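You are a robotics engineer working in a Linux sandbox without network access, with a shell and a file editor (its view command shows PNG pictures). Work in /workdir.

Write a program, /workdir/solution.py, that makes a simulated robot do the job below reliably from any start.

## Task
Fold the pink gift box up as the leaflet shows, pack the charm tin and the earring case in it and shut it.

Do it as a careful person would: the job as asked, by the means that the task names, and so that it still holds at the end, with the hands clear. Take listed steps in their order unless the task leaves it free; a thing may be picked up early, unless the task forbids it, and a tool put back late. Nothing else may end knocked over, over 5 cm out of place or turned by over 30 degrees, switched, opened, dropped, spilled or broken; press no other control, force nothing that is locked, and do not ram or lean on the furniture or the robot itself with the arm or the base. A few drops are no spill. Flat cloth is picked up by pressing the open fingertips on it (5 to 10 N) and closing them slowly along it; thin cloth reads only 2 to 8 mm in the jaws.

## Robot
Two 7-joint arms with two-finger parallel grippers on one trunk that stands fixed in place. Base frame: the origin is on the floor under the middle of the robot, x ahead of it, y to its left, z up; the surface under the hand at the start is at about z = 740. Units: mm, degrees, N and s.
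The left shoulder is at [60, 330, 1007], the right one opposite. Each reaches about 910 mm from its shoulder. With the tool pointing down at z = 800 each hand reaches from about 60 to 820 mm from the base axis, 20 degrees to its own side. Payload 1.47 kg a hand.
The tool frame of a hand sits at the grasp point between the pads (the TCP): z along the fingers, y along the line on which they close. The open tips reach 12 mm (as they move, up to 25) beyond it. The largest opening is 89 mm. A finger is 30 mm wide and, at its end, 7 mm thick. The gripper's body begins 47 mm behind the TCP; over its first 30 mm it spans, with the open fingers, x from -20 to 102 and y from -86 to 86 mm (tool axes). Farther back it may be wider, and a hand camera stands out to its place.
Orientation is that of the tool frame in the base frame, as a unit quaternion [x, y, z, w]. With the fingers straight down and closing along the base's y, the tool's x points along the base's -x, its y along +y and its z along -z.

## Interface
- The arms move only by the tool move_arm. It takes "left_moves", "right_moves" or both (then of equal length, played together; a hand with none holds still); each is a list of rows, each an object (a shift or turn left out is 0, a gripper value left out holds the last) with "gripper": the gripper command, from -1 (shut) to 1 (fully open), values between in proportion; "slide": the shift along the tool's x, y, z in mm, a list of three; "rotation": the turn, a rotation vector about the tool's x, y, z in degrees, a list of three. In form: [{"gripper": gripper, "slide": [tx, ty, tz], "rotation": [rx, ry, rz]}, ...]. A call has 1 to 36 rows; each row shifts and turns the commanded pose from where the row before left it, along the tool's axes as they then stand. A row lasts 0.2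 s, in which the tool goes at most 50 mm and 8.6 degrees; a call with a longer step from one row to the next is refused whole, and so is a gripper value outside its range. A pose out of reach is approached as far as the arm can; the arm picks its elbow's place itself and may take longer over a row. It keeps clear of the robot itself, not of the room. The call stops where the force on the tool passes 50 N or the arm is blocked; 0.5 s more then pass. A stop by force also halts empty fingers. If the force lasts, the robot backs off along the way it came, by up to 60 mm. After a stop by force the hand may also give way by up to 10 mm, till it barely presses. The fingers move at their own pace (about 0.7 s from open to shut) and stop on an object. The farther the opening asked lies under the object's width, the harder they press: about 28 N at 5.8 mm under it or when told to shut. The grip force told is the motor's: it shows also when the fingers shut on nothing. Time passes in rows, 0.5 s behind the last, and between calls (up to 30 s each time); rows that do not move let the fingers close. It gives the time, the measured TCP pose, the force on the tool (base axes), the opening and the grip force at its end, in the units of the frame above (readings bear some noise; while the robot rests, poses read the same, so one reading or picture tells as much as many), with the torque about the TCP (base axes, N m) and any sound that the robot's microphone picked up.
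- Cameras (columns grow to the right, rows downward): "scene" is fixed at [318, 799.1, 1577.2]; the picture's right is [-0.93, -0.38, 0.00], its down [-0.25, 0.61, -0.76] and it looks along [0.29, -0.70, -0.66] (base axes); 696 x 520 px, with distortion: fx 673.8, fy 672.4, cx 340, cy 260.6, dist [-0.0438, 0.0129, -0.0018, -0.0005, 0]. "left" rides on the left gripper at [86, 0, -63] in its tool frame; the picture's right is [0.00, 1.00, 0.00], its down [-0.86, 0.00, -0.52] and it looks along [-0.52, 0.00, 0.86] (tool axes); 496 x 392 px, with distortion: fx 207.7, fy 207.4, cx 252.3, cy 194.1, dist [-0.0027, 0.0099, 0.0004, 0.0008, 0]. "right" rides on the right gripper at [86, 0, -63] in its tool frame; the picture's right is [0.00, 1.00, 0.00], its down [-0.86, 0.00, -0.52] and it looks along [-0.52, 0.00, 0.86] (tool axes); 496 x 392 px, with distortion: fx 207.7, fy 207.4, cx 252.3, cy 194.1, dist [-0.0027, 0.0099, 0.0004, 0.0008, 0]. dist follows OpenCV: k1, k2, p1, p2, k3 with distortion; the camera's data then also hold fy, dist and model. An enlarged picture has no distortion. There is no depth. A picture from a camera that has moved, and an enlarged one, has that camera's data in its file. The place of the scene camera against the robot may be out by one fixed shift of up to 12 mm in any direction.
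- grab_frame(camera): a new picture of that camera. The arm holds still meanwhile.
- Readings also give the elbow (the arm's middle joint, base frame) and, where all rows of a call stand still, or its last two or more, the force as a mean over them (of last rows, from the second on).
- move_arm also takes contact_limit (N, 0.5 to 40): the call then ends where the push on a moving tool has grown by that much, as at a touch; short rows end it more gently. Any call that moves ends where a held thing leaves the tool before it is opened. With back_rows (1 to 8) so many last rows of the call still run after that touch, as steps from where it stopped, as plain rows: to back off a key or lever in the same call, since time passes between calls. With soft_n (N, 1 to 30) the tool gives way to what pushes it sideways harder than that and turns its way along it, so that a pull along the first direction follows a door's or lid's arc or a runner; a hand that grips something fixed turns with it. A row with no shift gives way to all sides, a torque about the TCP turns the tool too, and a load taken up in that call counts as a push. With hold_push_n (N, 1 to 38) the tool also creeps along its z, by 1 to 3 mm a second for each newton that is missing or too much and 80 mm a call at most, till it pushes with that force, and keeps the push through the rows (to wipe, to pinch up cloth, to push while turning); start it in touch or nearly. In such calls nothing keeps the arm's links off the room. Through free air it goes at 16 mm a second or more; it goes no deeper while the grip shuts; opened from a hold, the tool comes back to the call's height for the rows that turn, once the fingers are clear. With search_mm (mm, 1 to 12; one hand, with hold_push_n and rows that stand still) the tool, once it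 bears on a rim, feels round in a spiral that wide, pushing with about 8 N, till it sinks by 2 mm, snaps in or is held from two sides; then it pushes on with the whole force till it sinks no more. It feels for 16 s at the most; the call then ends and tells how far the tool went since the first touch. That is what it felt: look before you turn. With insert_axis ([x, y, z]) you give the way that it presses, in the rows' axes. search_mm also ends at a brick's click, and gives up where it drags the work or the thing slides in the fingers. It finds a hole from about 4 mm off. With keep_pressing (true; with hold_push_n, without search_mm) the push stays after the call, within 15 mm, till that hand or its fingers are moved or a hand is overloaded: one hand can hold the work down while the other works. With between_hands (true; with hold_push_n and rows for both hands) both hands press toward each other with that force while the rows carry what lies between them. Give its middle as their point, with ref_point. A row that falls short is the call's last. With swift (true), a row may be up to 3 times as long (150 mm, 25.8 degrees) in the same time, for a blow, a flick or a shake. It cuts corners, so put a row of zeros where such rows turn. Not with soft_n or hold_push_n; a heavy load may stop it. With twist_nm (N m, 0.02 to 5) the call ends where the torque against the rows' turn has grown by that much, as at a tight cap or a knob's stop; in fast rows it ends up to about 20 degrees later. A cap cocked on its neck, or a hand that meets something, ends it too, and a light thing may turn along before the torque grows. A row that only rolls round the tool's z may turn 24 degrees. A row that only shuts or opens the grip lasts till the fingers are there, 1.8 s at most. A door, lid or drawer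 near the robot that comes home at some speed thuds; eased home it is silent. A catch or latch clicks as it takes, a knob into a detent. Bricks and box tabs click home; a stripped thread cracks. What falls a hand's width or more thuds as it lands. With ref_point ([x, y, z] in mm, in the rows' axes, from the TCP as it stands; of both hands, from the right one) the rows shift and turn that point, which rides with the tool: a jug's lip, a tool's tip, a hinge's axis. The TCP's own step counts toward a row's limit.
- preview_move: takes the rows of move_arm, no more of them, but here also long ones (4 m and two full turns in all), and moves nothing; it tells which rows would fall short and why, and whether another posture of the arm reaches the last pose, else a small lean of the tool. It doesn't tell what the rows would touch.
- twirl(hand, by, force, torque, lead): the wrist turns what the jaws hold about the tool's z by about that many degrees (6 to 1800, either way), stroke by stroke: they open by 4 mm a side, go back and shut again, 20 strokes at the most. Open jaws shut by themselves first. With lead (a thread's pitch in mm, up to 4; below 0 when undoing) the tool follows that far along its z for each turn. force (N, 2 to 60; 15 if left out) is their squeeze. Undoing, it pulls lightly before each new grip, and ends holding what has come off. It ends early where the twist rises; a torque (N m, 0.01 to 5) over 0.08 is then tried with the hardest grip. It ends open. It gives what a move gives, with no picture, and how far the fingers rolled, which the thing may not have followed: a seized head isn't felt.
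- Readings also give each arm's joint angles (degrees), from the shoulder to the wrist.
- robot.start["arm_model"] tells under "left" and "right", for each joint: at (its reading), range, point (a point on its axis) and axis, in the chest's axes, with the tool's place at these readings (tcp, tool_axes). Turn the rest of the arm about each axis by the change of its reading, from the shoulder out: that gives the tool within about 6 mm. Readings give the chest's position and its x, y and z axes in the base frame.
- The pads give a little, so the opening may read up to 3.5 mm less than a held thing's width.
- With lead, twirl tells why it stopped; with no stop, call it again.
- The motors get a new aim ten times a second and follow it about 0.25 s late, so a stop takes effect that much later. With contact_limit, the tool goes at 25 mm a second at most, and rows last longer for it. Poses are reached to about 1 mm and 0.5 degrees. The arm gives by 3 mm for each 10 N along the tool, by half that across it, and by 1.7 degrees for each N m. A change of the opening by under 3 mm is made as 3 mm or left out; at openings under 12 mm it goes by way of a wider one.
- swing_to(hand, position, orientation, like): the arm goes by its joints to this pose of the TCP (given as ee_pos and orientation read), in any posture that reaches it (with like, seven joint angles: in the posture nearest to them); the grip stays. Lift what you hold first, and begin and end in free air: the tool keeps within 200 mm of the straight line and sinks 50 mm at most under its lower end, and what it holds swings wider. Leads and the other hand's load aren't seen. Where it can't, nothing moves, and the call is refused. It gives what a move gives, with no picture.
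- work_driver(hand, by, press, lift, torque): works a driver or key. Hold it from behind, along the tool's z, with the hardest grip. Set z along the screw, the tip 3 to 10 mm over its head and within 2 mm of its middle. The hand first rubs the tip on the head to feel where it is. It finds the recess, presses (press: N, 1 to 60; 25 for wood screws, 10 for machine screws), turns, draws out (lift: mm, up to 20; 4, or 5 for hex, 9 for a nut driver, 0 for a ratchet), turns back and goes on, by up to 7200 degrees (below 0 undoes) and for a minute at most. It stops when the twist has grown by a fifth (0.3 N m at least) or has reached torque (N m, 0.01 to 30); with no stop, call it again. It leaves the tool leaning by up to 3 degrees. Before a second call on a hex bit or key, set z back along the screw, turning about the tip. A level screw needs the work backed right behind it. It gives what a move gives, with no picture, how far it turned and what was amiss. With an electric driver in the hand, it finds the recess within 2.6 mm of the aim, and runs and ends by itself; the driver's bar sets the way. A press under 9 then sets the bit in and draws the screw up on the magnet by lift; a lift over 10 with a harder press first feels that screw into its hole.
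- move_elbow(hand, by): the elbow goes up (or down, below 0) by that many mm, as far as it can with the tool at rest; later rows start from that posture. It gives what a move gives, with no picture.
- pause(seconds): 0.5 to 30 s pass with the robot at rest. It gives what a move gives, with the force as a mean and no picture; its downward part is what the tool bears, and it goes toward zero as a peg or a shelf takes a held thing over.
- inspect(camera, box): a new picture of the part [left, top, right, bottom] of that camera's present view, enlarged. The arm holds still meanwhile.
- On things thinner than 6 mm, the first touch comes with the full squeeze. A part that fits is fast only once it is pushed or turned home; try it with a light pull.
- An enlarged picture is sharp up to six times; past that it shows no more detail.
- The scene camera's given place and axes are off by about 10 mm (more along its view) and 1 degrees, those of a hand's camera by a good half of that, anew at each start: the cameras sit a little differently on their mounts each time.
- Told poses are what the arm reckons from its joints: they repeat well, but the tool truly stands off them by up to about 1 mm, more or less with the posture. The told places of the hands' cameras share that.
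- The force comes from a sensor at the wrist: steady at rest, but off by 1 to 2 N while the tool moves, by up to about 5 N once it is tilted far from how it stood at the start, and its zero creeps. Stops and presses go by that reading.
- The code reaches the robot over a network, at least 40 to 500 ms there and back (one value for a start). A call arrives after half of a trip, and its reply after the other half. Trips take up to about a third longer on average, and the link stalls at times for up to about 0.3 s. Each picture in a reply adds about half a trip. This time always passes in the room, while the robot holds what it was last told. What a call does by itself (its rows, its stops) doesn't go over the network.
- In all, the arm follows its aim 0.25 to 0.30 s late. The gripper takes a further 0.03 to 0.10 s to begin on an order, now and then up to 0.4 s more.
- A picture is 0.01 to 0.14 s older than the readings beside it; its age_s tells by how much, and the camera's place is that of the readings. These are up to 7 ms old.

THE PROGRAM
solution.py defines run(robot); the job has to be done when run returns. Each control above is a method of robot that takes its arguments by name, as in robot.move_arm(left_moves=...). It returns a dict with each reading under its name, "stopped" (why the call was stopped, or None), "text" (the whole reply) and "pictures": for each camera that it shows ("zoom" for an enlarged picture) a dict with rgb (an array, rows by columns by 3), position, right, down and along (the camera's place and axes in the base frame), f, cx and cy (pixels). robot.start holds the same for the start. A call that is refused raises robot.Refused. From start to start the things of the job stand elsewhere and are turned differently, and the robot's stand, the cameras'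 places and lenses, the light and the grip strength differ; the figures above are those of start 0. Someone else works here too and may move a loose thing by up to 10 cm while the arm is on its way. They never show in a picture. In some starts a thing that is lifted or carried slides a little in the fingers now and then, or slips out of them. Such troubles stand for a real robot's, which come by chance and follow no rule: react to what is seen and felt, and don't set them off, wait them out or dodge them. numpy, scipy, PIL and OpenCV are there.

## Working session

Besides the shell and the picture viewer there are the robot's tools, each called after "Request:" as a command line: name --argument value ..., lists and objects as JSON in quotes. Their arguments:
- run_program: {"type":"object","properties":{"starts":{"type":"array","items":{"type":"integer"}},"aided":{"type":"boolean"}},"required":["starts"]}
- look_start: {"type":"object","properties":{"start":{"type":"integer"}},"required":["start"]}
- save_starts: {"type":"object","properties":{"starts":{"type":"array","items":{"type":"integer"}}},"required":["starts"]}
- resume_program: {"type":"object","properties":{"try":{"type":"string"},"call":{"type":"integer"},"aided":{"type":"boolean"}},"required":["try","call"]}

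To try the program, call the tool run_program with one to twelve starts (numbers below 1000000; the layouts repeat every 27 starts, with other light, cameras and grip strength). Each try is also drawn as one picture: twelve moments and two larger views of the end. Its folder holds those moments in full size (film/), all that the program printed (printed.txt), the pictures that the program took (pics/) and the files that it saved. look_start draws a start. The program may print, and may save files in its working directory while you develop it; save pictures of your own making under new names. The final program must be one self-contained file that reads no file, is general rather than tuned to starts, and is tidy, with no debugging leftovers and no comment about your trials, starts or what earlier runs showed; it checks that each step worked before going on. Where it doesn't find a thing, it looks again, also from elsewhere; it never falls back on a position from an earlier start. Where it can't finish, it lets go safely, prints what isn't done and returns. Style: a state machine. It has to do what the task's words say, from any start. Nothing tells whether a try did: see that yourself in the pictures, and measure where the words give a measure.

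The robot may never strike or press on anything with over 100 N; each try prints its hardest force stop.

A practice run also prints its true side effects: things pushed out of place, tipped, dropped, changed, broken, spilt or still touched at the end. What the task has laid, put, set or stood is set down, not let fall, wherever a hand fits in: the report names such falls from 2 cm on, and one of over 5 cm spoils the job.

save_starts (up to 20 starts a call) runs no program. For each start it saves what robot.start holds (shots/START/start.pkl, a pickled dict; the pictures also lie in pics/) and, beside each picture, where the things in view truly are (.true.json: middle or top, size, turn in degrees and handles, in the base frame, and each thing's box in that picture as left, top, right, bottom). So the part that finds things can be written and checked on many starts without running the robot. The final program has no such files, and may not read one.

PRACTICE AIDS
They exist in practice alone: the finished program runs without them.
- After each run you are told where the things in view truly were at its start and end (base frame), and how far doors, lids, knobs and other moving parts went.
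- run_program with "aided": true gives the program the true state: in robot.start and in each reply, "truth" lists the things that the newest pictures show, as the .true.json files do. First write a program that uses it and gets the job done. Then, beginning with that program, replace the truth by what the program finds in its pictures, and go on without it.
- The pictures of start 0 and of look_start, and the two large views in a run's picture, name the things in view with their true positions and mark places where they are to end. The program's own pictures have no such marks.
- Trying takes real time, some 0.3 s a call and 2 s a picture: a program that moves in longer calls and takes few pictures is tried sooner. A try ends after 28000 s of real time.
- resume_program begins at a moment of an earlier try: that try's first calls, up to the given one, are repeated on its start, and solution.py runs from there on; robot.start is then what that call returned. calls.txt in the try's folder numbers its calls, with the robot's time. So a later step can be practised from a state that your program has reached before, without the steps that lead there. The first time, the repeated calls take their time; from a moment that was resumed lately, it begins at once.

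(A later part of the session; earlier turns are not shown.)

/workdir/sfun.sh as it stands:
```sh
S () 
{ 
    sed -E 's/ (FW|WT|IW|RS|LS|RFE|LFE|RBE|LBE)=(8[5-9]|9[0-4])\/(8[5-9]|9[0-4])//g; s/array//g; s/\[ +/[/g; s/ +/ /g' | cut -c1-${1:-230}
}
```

```bash
cd /workdir; . ./sfun.sh; for n in 098 094 097; do echo "--- $n $(head -1 logs/$n.txt)"; sed -n '/== raise_back_wall/,$p' logs/$n.txt | sed -E 's/\| true.*//' | S 220 | head -40; done
```

```text
--- 098 0 /workdir/runs/073_start1 Sun Dec 27 22:36:09 2026
249 == raise_back_wall -> pack_tin 
256 take[('charm', ([699.1, 334.5]), 4.0, [700.0, 333.0, 749.0]), ('earri', ([655.4, -352.6]), 4.8, [654.0, -352.0, 748.0])] l[194.9 357.2 3.9] F[-0.5 -1.1 -0.4] oF[0.6 0.1 0.6] w50.2 
261 offset_in_hand[-0.4 0. -0. ] l[164.4 -1.4 70.8] F[-0.3 -1.1 -1. ] oF[0.5 0. 0.6] w50.2 
262 !! DROP charm tin (108, 3)
264 pack_tin TROUBLE the charm tin is not in the fingers 
269 look 0.90 
271 search[('earri', ([655.4, -352.6]), 4.8, [654.0, -352.0, 748.0]), ('charm', ([681.5, -23.2]), 7.9, [680.0, -23.0, 748.0])] 
271 recover 
282 take TROUBLE the charm tin is not where it was seen 
282 pack_tin TROUBLE the charm tin is not where it was seen 
287 look 0.93 
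287 recover 
299 take TROUBLE the charm tin is not where it was seen 
299 pack_tin TROUBLE the charm tin is not where it was seen 
304 look 0.93 
304 recover 
316 take TROUBLE the charm tin is not where it was seen 
316 pack_tin TROUBLE the charm tin is not where it was seen 
319 end t=782 Sun Dec 27 22:57:55 2026 
--- 094 0 /workdir/runs/073_start2 Sun Dec 27 22:35:24 2026
236 == raise_back_wall -> pack_tin 
243 take[('charm', ([505.3, 396.2]), 4.5, [506.0, 397.0, 749.0]), ('earri', ([589.5, -329.6]), 3.0, [590.0, -328.0, 748.0])] l[1.8 419.4 3.6] F[-0.2 0.3 -0.3] oF[0.6 1.1 -0.1] w50.0 
248 offset_in_hand[-1.5 0. 0. ] l[164. 0.4 69.9] F[-0. 0.1 -1. ] oF[0.7 1.3 -0.2] w50.0 
249 !! DROP charm tin (55, 3)
251 pack_tin TROUBLE the charm tin is not in the fingers 
256 look 0.95 
258 search[('earri', ([589.5, -329.6]), 3.0, [590.0, -328.0, 748.0]), ('charm', ([556.9, -19.2]), 0.6, [557.0, -19.0, 751.0])] 
258 recover 
263 press r[-1.1 -72.5 49.5] F[-2.7 0.2 24. ] oF[-0.3 0. -0.4] w0.0 
264 look 0.94 
267 press r[-0.7 -71.9 49.3] F[-1.6 0.5 23.1] oF[-2. 1.2 6.6] w0.0 
269 slide[('earri', ([589.5, -329.6]), 3.0, [590.0, -328.0, 748.0]), ('charm', ([540.8, -20. ]), inf, [540.0, -19.0, 752.0])] l[36. 4. 67.7] F[-0.1 0.3 -0.3] oF[-1.9 0.2 23.4] w0.0 
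273 look 0.96 
275 search[('earri', ([589.5, -329.6]), 3.0, [590.0, -328.0, 748.0]), ('charm', ([539. , -19.7]), 1.2, [540.0, -19.0, 751.0])] 
275 slide_into_place 
275 == pack_tin -> pack_case 
282 take[('earri', ([588. , -329.5]), 4.0, [590.0, -329.0, 749.0]), ('charm', ([539. , -19.7]), 1.2, [540.0, -19.0, 751.0])] r[86.4 -306.9 4.4] F[1. 1.1 -0.3] oF[-0.3 0.2 -0.6] w45.6 
286 offset_in_hand[-0.2 0. -0. ] r[-30.6 -139.3 69.9] F[0.9 1.1 -0.7] oF[-0.2 -0. -0.5] w45.2 
287 !! DROP earring case (-31, -70)
289 pack_case TROUBLE the earring case is not in the fingers 
294 look 0.93 
318 search[('charm', ([539. , -19.7]), 1.2, [540.0, -19.0, 751.0]), ('earri', ([487.8, -155. ]), 20.3, [474.0, -136.0, 748.0])] 
318 recover 
336 search[('charm', ([539. , -19.7]), 1.2, [540.0, -19.0, 751.0]), ('earri', ([487.5, -155.2]), 17.3, [474.0, -136.0, 748.0])] 
354 search[('charm', ([539. , -19.7]), 1.2, [540.0, -19.0, 751.0]), ('earri', ([487.9, -154.6]), 19.4, [474.0, -136.0, 748.0])] 
364 search[('charm', ([539. , -19.7]), 1.2, [540.0, -19.0, 751.0]), ('earri', ([484.1, -157.7]), 18.9, [474.0, -136.0, 748.0])] 
374 search[('charm', ([539. , -19.7]), 1.2, [540.0, -19.0, 751.0]), ('earri', ([484.5, -157.2]), 18.8, [474.0, -136.0, 748.0])] 
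392 search[('charm', ([539. , -19.7]), 1.2, [540.0, -19.0, 751.0]), ('earri', ([487.9, -155.3]), 17.2, [474.0, -136.0, 748.0])] 
410 search[('charm', ([539. , -19.7]), 1.2, [540.0, -19.0, 751.0]), ('earri', ([487.5, -155.7]), 16.9, [474.0, -136.0, 748.0])] 
410 take TROUBLE the earring case is not where it was seen 
410 pack_case TROUBLE the earring case is not where it was seen 
415 look 0.93 
415 recover 
435 search[('charm', ([539. , -19.7]), 1.2, [540.0, -19.0, 751.0]), ('earri', ([488.2, -154.7]), 18.0, [474.0, -136.0, 748.0])] 
453 search[('charm', ([539. , -19.7]), 1.2, [540.0, -19.0, 751.0]), ('earri', ([488.4, -155.3]), 17.4, [474.0, -136.0, 748.0])] 
471 search[('charm', ([539. , -19.7]), 1.2, [540.0, -19.0, 751.0]), ('earri', ([488.5, -155. ]), 19.0, [474.0, -136.0, 748.0])] 
489 search[('charm', ([539. , -19.7]), 1.2, [540.0, -19.0, 751.0]), ('earri', ([487.6, -155.5]), 16.5, [474.0, -136.0, 748.0])] 
507 search[('charm', ([539. , -19.7]), 1.2, [540.0, -19.0, 751.0]), ('earri', ([488.2, -155. ]), 18.4, [474.0, -136.0, 748.0])] 
525 search[('charm', ([539. , -19.7]), 1.2, [540.0, -19.0, 751.0]), ('earri', ([487.6, -155.4]), 18.5, [474.0, -136.0, 748.0])] 
525 take TROUBLE the earring case is not where it was seen 
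--- 097 0 /workdir/runs/073_start6 Sun Dec 27 22:36:07 2026
249 == raise_back_wall -> pack_tin 
256 take[('earri', ([506., -336.]), 2.4, [506.0, -336.0, 748.0]), ('charm', ([625.2, 363.9]), 4.0, [625.0, 365.0, 749.0])] l[123.5 387.2 4. ] F[0.1 0.2 -0.4] oF[0.2 0. -0.1] w49.6 
261 offset_in_hand[-2.1 -0. -0. ] l[165.7 1. 69. ] F[-0.2 -0.1 -1.4] oF[0. 0. -0.1] w49.6 
262 !! DROP charm tin (95, 3)
264 pack_tin TROUBLE the charm tin is not in the fingers 
269 look 0.94 
271 search[('earri', ([506., -336.]), 2.4, [506.0, -336.0, 748.0]), ('charm', ([677. , -17.8]), 5.7, [675.0, -18.0, 748.0])] 
271 recover 
283 take TROUBLE the charm tin is not where it was seen 
283 pack_tin TROUBLE the charm tin is not where it was seen 
288 look 0.92 
288 recover 
300 take TROUBLE the charm tin is not where it was seen 
300 pack_tin TROUBLE the charm tin is not where it was seen 
305 look 0.94 
305 recover 
317 take TROUBLE the charm tin is not where it was seen 
317 pack_tin TROUBLE the charm tin is not where it was seen 
320 end t=775 Sun Dec 27 22:58:01 2026 
```

```bash
cd /workdir; . ./sfun.sh; sed -n '/== fold_sides/,$p' logs/096.txt | S 260 | head -70
```

```text
119 == fold_sides -> fold_ears | true [498.0, -3.0, 741.0] -87.0 err[-0. 0.2] 0.2 RS=72/71 LS=72/72
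122 sweep_ear l[-32.7 -51.7 14.2] F[-0.1 0. -0.3] oF[0.6 -3. 26.8] w0.0 | true [498.0, -3.0, 741.0] -87.0 err[-0. 0.2] 0.2 RS=72/71 LS=64/72 LFE=118/0
125 sweep_ear l[-32.7 48.6 14.2] F[0.1 0.6 -0.7] oF[0.4 -2.9 26.7] w0.0 | true [499.0, -2.0, 741.0] -87.0 err[0.9 -0.8] 0.2 RS=72/71 LS=64/72 LFE=79/0 LBE=122/0
127 look 0.89 | true [499.0, -2.0, 741.0] -87.0 err[0.7 -0.3] 0.1 RS=72/70 LS=64/64 LFE=79/78
132 press r[125.6 18.1 190.7] F[-0.2 -0. 0.4] oF[-1.6 -3.9 25.1] w0.0 | true [496.0, -4.0, 741.0] -87.0 err[-1.1 2.8] 0.1 RS=72/70 LS=64/64 LFE=79/78
133 look 0.84 | true [496.0, -4.0, 741.0] -87.0 err[-0.8 0.5] -0.2 RS=72/71 LS=64/65 LFE=79/78
136 sweep_ear r[33.1 -49.9 15.5] F[-0.4 0. 0.5] oF[-0.8 -3.3 24.5] w0.0 | true [497.0, -4.0, 741.0] -87.0 err[-0.9 -0.5] -0.2 RS=64/71 RFE=120/0 LS=64/65 LFE=79/78
139 sweep_ear r[33.3 49.9 14.5] F[0. 0.2 0.5] oF[-1.2 -2.7 25.9] w0.0 | true [497.0, -4.0, 741.0] -87.0 err[-0.9 -0.5] -0.2 RS=63/71 RFE=80/0 RBE=120/0 LS=64/65 LFE=79/78
141 look 0.08 | true [497.0, -4.0, 741.0] -87.0 err[-0.6 -0.4] -0.2 RS=63/63 RFE=80/79 LS=64/65 LFE=79/78
144 stand_sides | true [496.0, -4.0, 742.0] -87.0 err[-0.5 0.6] -0.2 RS=73/63 RFE=80/79 LS=73/65 LFE=78/78
147 look 0.92 | true [496.0, -4.0, 742.0] -87.0 err[-0.6 0. ] 0.0 RS=73/72 RFE=80/79 LS=73/74 LFE=78/79
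147 == fold_ears -> roll_front_wall | true [496.0, -4.0, 742.0] -87.0 err[-0.6 0. ] 0.0 RS=73/72 RFE=80/79 LS=73/74 LFE=78/79
151 press r[126.7 19.3 191. ] F[-0.3 -0.2 0.2] oF[-1.9 -3.2 19.4] w0.0 | true [496.0, -4.0, 741.0] -87.0 err[-0.6 0. ] 0.0 RS=73/72 RFE=80/79 LS=73/74 LFE=78/79
152 look 0.86 | true [496.0, -4.0, 741.0] -87.0 err[-0.4 0.2] 0.1 RS=73/73 RFE=80/79 LS=73/74 LFE=78/78
157 crease_front_wall r[15.4 -155.6 34. ] F[-0.2 -0.3 0.3] oF[-0.3 -2.4 19.9] w0.0 | true [497.0, -4.0, 741.0] -87.0 err[-0.5 -0.8] 0.1 FW=42/0 RS=71/73 RFE=80/79 LS=70/74 LFE=79/78
160 stop stopped in row 26 (left hand): the held thing left the tool;
161 bear_on_back_ears l[2.6 63. 33.7] F[3.1 0.6 7.1] oF[-0.4 0. 0.1] w77.2 | true [494.0, 7.0, 741.0] -87.0 err[10.6 1.6] 0.1 FW=38/45 RS=92/73 RFE=88/79 LS=74/74 LFE=79/78
163 bend_wall_top r[43.9 -38.9 48.8] F[0.9 0.2 10.7] oF[2.1 0.9 2.7] w60.5 | true [499.0, 13.0, 741.0] -87.0 err[16.4 -3.7] 0.1 FW=91/45 WT=41/0 IW=43/0 RS=92/73 RFE=90/79 LS=79/74 LFE=107/78
164 stop stopped in row 14 (right hand): the held thing left the tool
165 stop stopped in row 2 (right hand): the held thing left the tool;
172 pinch_inner_wall TROUBLE the inner wall is not against the front wall | true [499.0, 15.0, 741.0] -86.0 err[18.4 -3.8] -0.9 FW=84/50 WT=30/40 IW=77/55 RS=92/73 RFE=92/79 LS=83/74 LFE=92/78
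172 roll_front_wall TROUBLE the inner wall is not against the front wall | true [499.0, 15.0, 741.0] -86.0 err[18.4 -3.8] -0.9 FW=84/50 WT=30/40 IW=77/55 RS=92/73 RFE=92/79 LS=83/74 LFE=92/78
181 look 0.91 | true [539.0, 16.0, 742.0] -80.0 err[-0.1 -0.6] -0.2 FW=51/49 WT=23/30 IW=41/36 RS=72/72 RFE=80/79 LS=73/73 LFE=79/79
181 recover | true [539.0, 16.0, 742.0] -80.0 err[-0.1 -0.6] -0.2 FW=51/49 WT=23/30 IW=41/36 RS=72/72 RFE=80/79 LS=73/73 LFE=79/79
181 == roll_front_wall -> place_blank | true [539.0, 16.0, 742.0] -80.0 err[-0.1 -0.6] -0.2 FW=51/49 WT=23/30 IW=41/36 RS=72/72 RFE=80/79 LS=73/73 LFE=79/79
184 look 0.97 | true [539.0, 16.0, 742.0] -80.0 err[0.1 -0.2] -0.2 FW=51/49 WT=23/30 IW=41/36 RS=72/72 RFE=80/79 LS=73/73 LFE=79/77
190 press r[47.5 24.6 6.2] F[0.4 -1.9 10.7] oF[-0.7 -1.8 10.1] w0.0 | true [539.0, 16.0, 741.0] -80.0 err[0.1 -0.2] -0.2 FW=51/49 WT=23/30 IW=41/36 RS=72/72 RFE=80/79 LS=73/73 LFE=79/77
192 == place_blank -> place_blank | true [498.0, -2.0, 741.0] -86.0 err[-2. -4.] -4.0 FW=48/49 WT=23/30 IW=41/36 RS=72/72 RFE=79/79 LS=73/73 LFE=78/77
195 look 0.95 | true [498.0, -2.0, 741.0] -86.0 err[-0.3 0.1] 0.4 FW=48/47 WT=23/29 IW=41/36 RS=72/71 RFE=79/79 LS=73/73 LFE=78/76
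200 press r[48. 26.6 6.2] F[1. -3.3 11. ] oF[-1.4 -1.7 9.9] w0.0 | true [498.0, -2.0, 741.0] -86.0 err[-0.3 0.1] 0.4 FW=48/47 WT=23/29 IW=41/36 RS=72/71 RFE=79/79 LS=73/73 LFE=78/76
202 == place_blank -> place_blank | true [497.0, -2.0, 741.0] -86.0 err[-2. -3.] -4.0 FW=48/47 WT=23/29 IW=41/36 RS=72/71 RFE=79/79 LS=73/73 LFE=78/76
205 look 0.95 | true [497.0, -2.0, 741.0] -86.0 err[-0.3 0.2] 0.2 FW=48/45 WT=23/30 IW=41/38 RS=72/73 RFE=79/79 LS=73/73 LFE=78/79
210 press r[47. 26.9 6. ] F[0.4 -1.6 10. ] oF[-1.4 -2.1 10.2] w0.0 | true [497.0, -2.0, 741.0] -86.0 err[-0.3 0.2] 0.2 FW=48/45 WT=23/30 IW=41/38 RS=72/73 RFE=79/79 LS=73/73 LFE=78/79
212 == place_blank -> place_blank | true [497.0, -2.0, 742.0] -86.0 err[-2. -3.] -4.0 FW=48/45 WT=23/30 IW=41/38 RS=72/73 RFE=79/79 LS=73/73 LFE=78/79
215 look 0.95 | true [497.0, -2.0, 742.0] -86.0 err[-0. 0.6] 0.1 FW=48/45 WT=23/28 IW=41/38 RS=72/71 RFE=79/78 LS=73/73 LFE=78/79
220 press r[46.1 26.9 6.3] F[-0.1 -3.2 10.7] oF[-1.5 -1.9 9.6] w0.0 | true [497.0, -2.0, 741.0] -86.0 err[-0. 0.6] 0.1 FW=48/45 WT=23/28 IW=41/38 RS=72/71 RFE=79/78 LS=73/73 LFE=78/79
222 == place_blank -> place_blank | true [497.0, -1.0, 741.0] -86.0 err[-1. -3.] -4.0 FW=48/45 WT=23/28 IW=41/38 RS=72/71 RFE=79/78 LS=73/73 LFE=78/79
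225 look 0.93 | true [497.0, -1.0, 741.0] -86.0 err[0.5 -0.5] -0.1 FW=48/45 WT=23/29 IW=41/39 RS=72/73 RFE=79/78 LS=73/73 LFE=78/79
225 == place_blank -> fold_sides | true [497.0, -1.0, 741.0] -86.0 err[0.5 -0.5] -0.1 FW=48/45 WT=23/29 IW=41/39 RS=72/73 RFE=79/78 LS=73/73 LFE=78/79
225 == fold_sides -> fold_ears | true [497.0, -1.0, 741.0] -86.0 err[0.5 -0.5] -0.1 FW=48/45 WT=23/29 IW=41/39 RS=72/73 RFE=79/78 LS=73/73 LFE=78/79
228 stand_sides | true [497.0, 0.0, 742.0] -86.0 err[1.5 -0.6] -0.1 FW=47/45 WT=23/29 IW=41/39 RS=73/73 RFE=80/78 LS=73/73 LFE=79/79
231 look 0.87 | true [497.0, 0.0, 742.0] -86.0 err[-0.5 -0.1] -0.5 FW=47/44 WT=23/29 IW=41/39 RS=73/73 RFE=80/78 LS=73/73 LFE=79/80
231 == fold_ears -> roll_front_wall | true [497.0, 0.0, 742.0] -86.0 err[-0.5 -0.1] -0.5 FW=47/44 WT=23/29 IW=41/39 RS=73/73 RFE=80/78 LS=73/73 LFE=79/80
236 press r[122.1 17.6 191. ] F[-0.5 -0.1 0.4] oF[-0.7 -3.3 19.5] w0.0 | true [497.0, 0.0, 741.0] -86.0 err[-0.5 -0.1] -0.5 FW=47/44 WT=23/29 IW=41/39 RS=73/73 RFE=80/78 LS=73/73 LFE=79/80
237 look 0.87 | true [497.0, 0.0, 741.0] -86.0 err[-0.2 -0.2] -0.5 FW=47/42 WT=23/29 IW=41/41 RS=73/73 RFE=80/78 LS=73/73 LFE=79/79
241 bear_on_back_ears l[2.1 65.3 37.8] F[2.7 0.4 9. ] oF[-0.4 -0.2 0.2] w77.2 | true [496.0, 1.0, 741.0] -86.0 err[0.9 0.7] -0.5 FW=47/42 WT=23/29 IW=41/41 RS=92/73 RFE=88/78 LS=90/73 LFE=87/79
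244 raise_curled_wall r[43.4 -43.8 46.4] F[-0.3 -4. 5.3] oF[0.5 0.6 8.2] w60.5 | true [499.0, 4.0, 741.0] -85.0 err[3.7 -2.5] -1.5 FW=78/42 WT=25/29 IW=66/41 RS=92/73 RFE=90/78 RBE=95/91 LS=92/73 LFE=89/79
251 pinch_inner_wall TROUBLE the inner wall is not against the front wall | true [489.0, 1.0, 743.0] -86.0 err[1.3 7.7] -0.5 FW=73/50 WT=1/40 IW=119/55 RS=92/73 RFE=89/78 LS=92/73 LFE=89/79
251 roll_front_wall TROUBLE the inner wall is not against the front wall | true [489.0, 1.0, 743.0] -86.0 err[1.3 7.7] -0.5 FW=73/50 WT=1/40 IW=119/55 RS=92/73 RFE=89/78 LS=92/73 LFE=89/79
254 stop stopped in row 4 (left hand): the held thing left the tool; 
261 look 0.85 | true [489.0, 1.0, 741.0] -86.0 err[-0.2 -0.4] -0.3 FW=51/40 WT=14/29 IW=69/66 RS=73/71 RFE=80/79 LS=73/73 LFE=79/79
261 recover | true [489.0, 1.0, 741.0] -86.0 err[-0.2 -0.4] -0.3 FW=51/40 WT=14/29 IW=69/66 RS=73/71 RFE=80/79 LS=73/73 LFE=79/79
266 press r[123.4 16. 191.1] F[-0.5 -0.2 -0. ] oF[-2.4 -4.5 20.4] w0.0 | true [489.0, 1.0, 741.0] -86.0 err[-0.2 -0.4] -0.3 FW=51/40 WT=14/29 IW=69/66 RS=73/71 RFE=80/79 LS=73/73 LFE=79/79
267 look 0.82 | true [489.0, 1.0, 741.0] -86.0 err[-0. 0.3] -0.3 FW=51/49 WT=14/26 IW=69/60 RS=73/73 RFE=80/79 LS=73/74 LFE=79/77
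271 bear_on_back_ears l[0.6 65.4 36.6] F[-0.9 0.1 10.1] oF[-0.6 -0.5 0.1] w76.9 | true [488.0, 2.0, 741.0] -86.0 err[1.1 1.3] -0.3 FW=49/49 WT=14/26 IW=69/60 RS=92/73 RFE=88/79 LS=92/74 LFE=88/77 LBE=84/93
274 raise_curled_wall r[44.7 -42.7 42.5] F[0.6 -1.6 -0.3] oF[-1.1 0.1 7.4] w58.9 | true [496.0, 2.0, 742.0] -85.0 err[0.6 -6.7] -1.3 FW=74/49 WT=20/26 IW=74/60 RS=92/73 RFE=89/79 RBE=102/91 LS=92/74 LFE=89/77
281 pinch_inner_wall TROUBLE the inner wall is not against the front wall | true [489.0, 0.0, 743.0] -86.0 err[-1. 0.4] -0.3 FW=65/50 WT=5/40 IW=115/55 RS=92/73 RFE=89/79 RBE=103/91 LS=92/74 LFE=89/77
281 roll_front_wall TROUBLE the inner wall is not against the front wall | true [489.0, 0.0, 743.0] -86.0 err[-1. 0.4] -0.3 FW=65/50 WT=5/40 IW=115/55 RS=92/73 RFE=89/79 RBE=103/91 LS=92/74 LFE=89/77
284 stop stopped in row 4 (left hand): the held thing left the tool; 
291 look 0.83 | true [489.0, 0.0, 741.0] -86.0 err[-0.5 -0. ] -0.1 FW=52/39 WT=16/39 IW=69/59 RS=73/72 RFE=80/79 LS=73/73 LFE=79/77
291 recover | true [489.0, 0.0, 741.0] -86.0 err[-0.5 -0. ] -0.1 FW=52/39 WT=16/39 IW=69/59 RS=73/72 RFE=80/79 LS=73/73 LFE=79/77
296 press r[124.6 16.6 189.9] F[-0.5 -0.4 0.1] oF[-2.4 -4.4 20.2] w0.0 | true [489.0, 0.0, 741.0] -86.0 err[-0.5 -0. ] -0.1 FW=52/39 WT=16/39 IW=69/59 RS=73/72 RFE=80/79 LS=73/73 LFE=79/77
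297 look 0.82 | true [489.0, 0.0, 741.0] -86.0 err[-0.5 -0. ] -0.1 FW=52/48 WT=16/36 IW=69/53 RS=73/73 RFE=80/79 LS=73/74 LFE=79/78
301 bear_on_back_ears l[0.4 64.8 35.8] F[-0.6 0.1 10. ] oF[-0.3 -0.1 0. ] w77.5 | true [488.0, 1.0, 741.0] -86.0 err[0.5 0.9] -0.1 FW=49/48 WT=16/36 IW=69/53 RS=92/73 RFE=88/79 LS=92/74 LFE=88/78
304 raise_curled_wall r[43.1 -42.5 43.3] F[1. -1.9 -0.4] oF[-1.2 0.4 7.2] w58.3 | true [496.0, 2.0, 742.0] -85.0 err[1. -7.1] -1.1 FW=73/48 WT=20/36 IW=75/53 RS=92/73 RFE=90/79 RBE=101/91 LS=92/74 LFE=90/78 LBE=96/93
311 pinch_inner_wall TROUBLE the inner wall is not against the front wall | true [499.0, 1.0, 741.0] -86.0 err[-0.2 -10.1] -0.1 FW=62/50 WT=17/40 IW=87/55 RS=92/73 RFE=89/79 RBE=107/91 LS=92/74 LFE=89/78 LBE=100/93
311 roll_front_wall TROUBLE the inner wall is not against the front wall | true [499.0, 1.0, 741.0] -86.0 err[-0.2 -10.1] -0.1 FW=62/50 WT=17/40 IW=87/55 RS=92/73 RFE=89/79 RBE=107/91 LS=92/74 LFE=89/78 LBE=100/93
314 stop stopped in row 3 (left hand): the held thing left the tool; 
319 end t=861 Sun Dec 27 22:59:54 2026 | true [499.0, 1.0, 741.0] -86.0 err[-0.2 -10.1] -0.1 FW=51/50 WT=17/40 IW=69/55 RS=73/73 RFE=80/79 LS=73/74 LFE=79/78
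```

```bash
cd /workdir; for s in 1 2 3 4 5 6 7 10; do echo $s $(ls runs/073_start$s/pics/*.png | wc -l) $(ls runs/073_start$s/pics/*.png | tail -14 | xargs -n1 basename); done; cat mont.py; cat replay.py
```

```text
1 62 334_left.png 336_left.png 338_left.png 341_left.png 343_left.png 345_left.png 347_left.png 352_left.png 354_left.png 356_left.png 358_left.png 361_left.png 363_left.png 365_left.png
2 178 661_right.png 663_right.png 665_right.png 667_right.png 669_right.png 673_left.png 677_right.png 679_right.png 682_right.png 684_right.png 686_right.png 688_right.png 692_left.png 696_right.png
3 50 282_left.png 287_left.png 295_left.png 304_left.png 306_left.png 310_right.png 314_left.png 318_right.png 323_left.png 327_right.png 329_right.png 333_left.png 335_left.png 340_left.png
4 58 340_left.png 344_right.png 352_right.png 360_left.png 364_right.png 366_right.png 370_left.png 375_right.png 379_left.png 383_right.png 385_right.png 389_left.png 391_left.png 396_left.png
5 163 647_left.png 651_right.png 653_right.png 655_right.png 657_right.png 659_right.png 663_left.png 668_right.png 670_right.png 672_right.png 674_right.png 676_right.png 680_left.png 684_right.png
6 62 335_left.png 337_left.png 339_left.png 341_left.png 344_left.png 346_left.png 348_left.png 353_left.png 355_left.png 357_left.png 359_left.png 361_left.png 363_left.png 366_left.png
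7 53 309_left.png 314_left.png 322_left.png 330_left.png 332_left.png 337_right.png 341_left.png 345_right.png 349_left.png 353_right.png 355_right.png 359_left.png 362_left.png 367_left.png
10 59 330_left.png 334_right.png 341_right.png 350_left.png 354_right.png 356_right.png 358_right.png 362_left.png 367_right.png 371_left.png 375_right.png 379_left.png 381_left.png 386_left.png
import sys
from PIL import Image
out,cols,*fs=sys.argv[1:]; cols=int(cols); ims=[Image.open(f).convert('RGB') for f in fs]
w=max(i.width for i in ims);h=max(i.height for i in ims)
c=Image.new('RGB',(w*cols,h*((len(ims)+cols-1)//cols)))
for k,i in enumerate(ims): c.paste(i,(k%cols*w,k//cols*h))
if c.width>1600: c=c.resize((1600,c.height*1600//c.width))
c.save('my/'+out+'.png')
from dev import *
for f in sorted(glob.glob('/workdir/src/[e-h]_*.py')): exec(open(f).read())
import os
def names(run): return [os.path.basename(f)[:-4] for f in sorted(glob.glob(f'/workdir/runs/{run}/pics/*.png')) if not os.path.basename(f).startswith('000')]
def calibrate(run):
    c=f'/workdir/data/mounts_{run}.pkl'
    if os.path.exists(c): return pickle.load(open(c,'rb'))
    views=[load(run,n) for n in names(run)[:10]]
    box=locate(views[:4],Box(550,0,0),np.arange(0,360,5)); box=locate(views[2:],box,np.arange(0,360,4))
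    mounts={h:np.zeros(6) for h in HANDS}; box,_=fit(views,box,mounts=mounts,reaches=(14,10,5,3,2))
    pickle.dump(mounts,open(c,'wb')); return mounts
class Fake(Job):
    def __init__(s,run): s.mounts=calibrate(run); s.run_=run; s.locked=DOUBLE_WALL
    def go(s,*a): pass
    def view(s,h): return load(s.run_,s.pic,s.mounts[s.pic.split('_')[1]])
```

```bash
cd /workdir; r=runs/073_start; python mont.py a 3 ${r}1/pics/365_left.png ${r}6/pics/366_left.png ${r}2/pics/696_right.png ${r}3/pics/306_left.png ${r}7/pics/332_left.png ${r}5/pics/684_right.png ${r}4/pics/366_right.png ${r}10/pics/356_right.png ${r}2/pics/677_right.png
```

```text
(no output)
```

View /workdir/my/a.png

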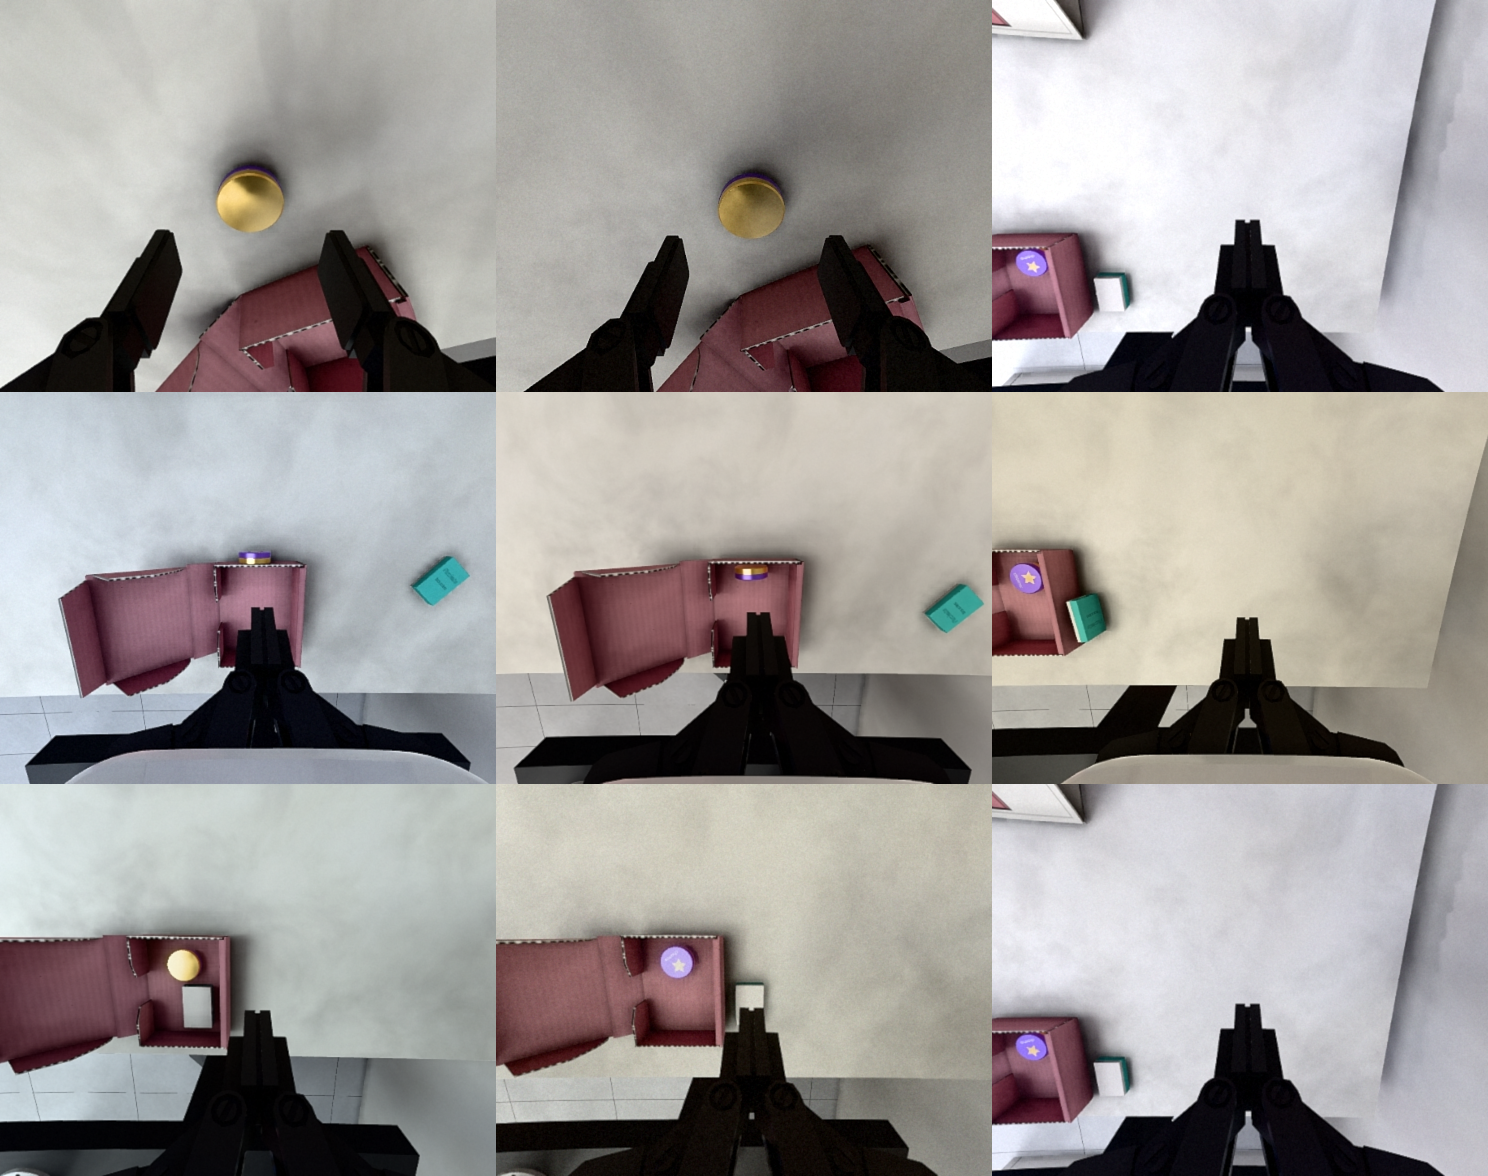

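```bash
cd /workdir; . ./sfun.sh; echo "full runs reaching packing:"; grep -l "== pack_tin\|== pack ->" logs/*.txt | wc -l; for f in logs/0[1-8]*.txt; do if grep -q "not in the fingers" $f && ! grep -q DROP $f; then echo "--- $f $(head -1 $f | cut -d' ' -f2)"; grep -B4 -A3 "not in the fingers" $f | sed -E 's/\| true.*//' | S 200; fi; done | head -120; grep -l "not in the fingers" runs/06[5]*/printed.txt runs/071*/printed.txt
```

```text
full runs reaching packing:
55
--- logs/012.txt press
232 set_down[('charm', ([544.8, -17. ]), 0, [545.0, -17.0, 751.0]), ('earri', ([484. , -339.4]), 1.3, [484.0, -339.0, 748.0])] l[39.2 3.4 79.7] F[-0.3 -0.5 0.5] oF[-0.5 -0.6 -0.6] w60.3 
234 look 0.84 
240 take[('charm', ([544.8, -17. ]), 0, [545.0, -17.0, 751.0]), ('earri', ([482.5, -337.8]), 4.3, [483.0, -339.0, 749.0])] r[-23.5 -318.9 3.5] F[-0.3 -0.6 -0.4] oF[-0.2 -0.7 0.1] w45.2 
242 stop stopped in row 11 (right hand): the held thing left the tool
242 pack TROUBLE the earring case is not in the fingers 
242 Traceback (most recent call last):
 File "<string>", line 94, in devrun
 File "/workdir/src/h_job.py", line 237, in run
--
 File "/workdir/src/g_carry.py", line 79, in carry
 self.check_grip(hand)
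 ~~~~~~~~~~~~~~~^^^^^^
 File "/workdir/src/g_carry.py", line 75, in check_grip
 raise Trouble(f'the {item.name} is not in the fingers')
<run_path>.Trouble: the earring case is not in the fingers

242 end t=575 
--- logs/013.txt take[('charm',
222 take[('charm', ([549.9, 379.3]), 3.7, [551.0, 380.0, 749.0]), ('earri', ([484. , -339.4]), 1.3, [484.0, -339.0, 748.0])] l[44. 399.7 3.2] F[-0.3 -0.8 0.3] oF[-0.2 -0.6 -0.6] w49.1 
224 stop stopped in row 6 (left hand): the held thing left the tool; 
224 pack_tin TROUBLE the charm tin is not in the fingers 
231 look 0.73 
233 search 
233 recover 
--- logs/033.txt /workdir/runs/062_start16
285 look 0.91 
285 == raise_back_wall -> pack_tin 
291 take[('charm', ([551. , 379.6]), 3.8, [553.0, 380.0, 749.0]), ('earri', ([505.8, -337.1]), 2.5, [505.0, -336.0, 748.0])] l[47. 403.3 4.6] F[-0.2 -0. -0.5] oF[-1.3 -0.6 -0.5] w49.7 
293 stop stopped in row 4 (left hand): the held thing left the tool; 
293 pack_tin TROUBLE the charm tin is not in the fingers 
302 look 0.92 
304 search 
304 recover 
--- logs/044.txt /workdir/runs/063_start13
0 /workdir/runs/063_start13 Sun Dec 27 17:49:56 2026
26 == survey P1 441.0 [-0. 0.2 -0.5 -1.4 4.9 7. ] [-0. -0.1 -0.3 -0.4 6. -1.2] -> clear_space 
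31 take TROUBLE the charm tin is not in the fingers 
31 clear_space TROUBLE the charm tin is not in the fingers 
36 look 0.99 
38 search 
38 recover 
--- logs/048.txt /workdir/runs/063_start7
0 /workdir/runs/063_start7 Sun Dec 27 17:50:25 2026
26 == survey P1 491.0 [0. -0.2 0.1 -4.1 3. -0.4] [-0.1 0.1 -0.1 1.5 5.6 -2.2] -> clear_space 
31 take[('earri', ([486.5, -289.4]), 3.8, [487.0, -289.0, 748.0]), ('charm', ([615.6, 275.7]), 4.7, [618.0, 278.0, 748.0])] l[171.9 279.4 4.6] F[0. -0. -0.] oF[0. 0.1 0.1] w49.6 
33 stop stopped in row 5 (left hand): the held thing left the tool; 
33 clear_space TROUBLE the charm tin is not in the fingers 
38 look 0.99 
40 search 
40 recover 
--- logs/053.txt /workdir/runs/063_start12
236 == raise_back_wall -> pack_tin 
243 take[('charm', ([715.1, 320.4]), 3.6, [715.0, 321.0, 749.0]), ('earri', ([615.2, -403. ]), 5.6, [617.0, -404.0, 748.0])] l[210.9 342.8 5.5] F[0.5 0.3 -0.2] oF[0.3 -0.3 0.1] w50.1 
248 offset_in_hand[-1.8 -0. -0. ] l[166.1 -0.2 72. ] F[0.4 -0.1 -0.5] oF[0.2 -0.4 0.2] w50.1 
249 stop stopped in row 3 (left hand): the held thing left the tool; 
249 pack_tin TROUBLE the charm tin is not in the fingers 
254 look 0.93 
256 search 
256 recover 
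--- logs/055.txt /workdir/runs/064_start15
237 == raise_back_wall -> pack_tin 
244 take[('charm', ([551. , 378.6]), 3.5, [553.0, 380.0, 748.0]), ('earri', ([506.1, -336.3]), 2.0, [505.0, -335.0, 748.0])] l[48.1 403.3 5.4] F[-1.4 0.1 1.2] oF[0.1 -0.3 0.1] w50.2 
249 offset_in_hand[-0.1 0. 0. ] l[161.2 1.5 70.2] F[-0.7 0. -0.5] oF[-0.1 -0.7 0. ] w50.2 
250 stop stopped in row 5 (left hand): the held thing left the tool; 
250 pack_tin TROUBLE the charm tin is not in the fingers 
255 look 0.95 
257 search 
257 recover 
--- logs/071.txt /workdir/runs/069_start19
299 look 0.92 
299 == pack_tin -> pack_case 
306 take[('charm', ([541.3, -16.9]), 7.2, [547.0, -17.0, 751.0]), ('earri', ([700.8, -440.8]), 4.0, [701.0, -440.0, 749.0])] r[196.3 -420.8 4.4] F[-0.3 0.3 0.3] oF[-0.9 0.2 -0.2] w45.2 
308 stop stopped in row 12 (right hand): the held thing left the tool
308 pack_case TROUBLE the earring case is not in the fingers 
313 look 0.93 
317 search 
317 recover 
--- logs/073.txt /workdir/runs/069_start4
286 stop stopped in row 7 (left hand): the force on the tool changed 
288 set_down[('charm', ([543.8, -22.2]), inf, [547.0, -22.0, 751.0]), ('earri', ([566.1, -352.3]), 2.4, [566.0, -350.0, 748.0])] l[39.6 1. 82.3] F[0.3 -0. -0.2] oF[-0. 0.3 0.1] w72.5 
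291 look 0.94 
291 == pack_tin -> pack_case 
298 take TROUBLE the earring case is not in the fingers 
298 pack_case TROUBLE the earring case is not in the fingers 
303 look 0.93 
307 search 
307 recover 
--- logs/076.txt /workdir/runs/070_start21
0 /workdir/runs/070_start21 Sun Dec 27 20:59:37 2026
26 == survey P1 444.0 [0.3 0.2 1.1 -5. 3.1 3.8] [0.8 0.1 -0.6 3.3 -2. -8.7] -> clear_space 
31 take[('charm', ([529.3, 275.2]), 4.1, [531.0, 275.0, 749.0]), ('earri', ([483.4, -340.3]), 4.3, [484.0, -339.0, 748.0])] l[-245.8 -32.6 4.4] F[0.1 0.1 0.1] oF[-0. 0.1 -0.4] w49.9 
33 stop stopped in row 4 (left hand): the held thing left the tool; 
33 clear_space TROUBLE the charm tin is not in the fingers 
38 look 0.98 
40 search 
40 recover 
--- logs/081.txt /workdir/runs/070_start10
0 /workdir/runs/070_start10 Sun Dec 27 21:00:23 2026
26 == survey P1 446.0 [0. 0.1 -0. -0.2 -2. -2.7] [-0.2 0.6 -0.5 -2.7 1.4 2.8] -> clear_space 
31 take TROUBLE the charm tin is not in the fingers 
31 clear_space TROUBLE the charm tin is not in the fingers 
36 look 0.98 
38 search 
38 recover 
runs/065_start225/printed.txt
runs/071_start275/printed.txt
```

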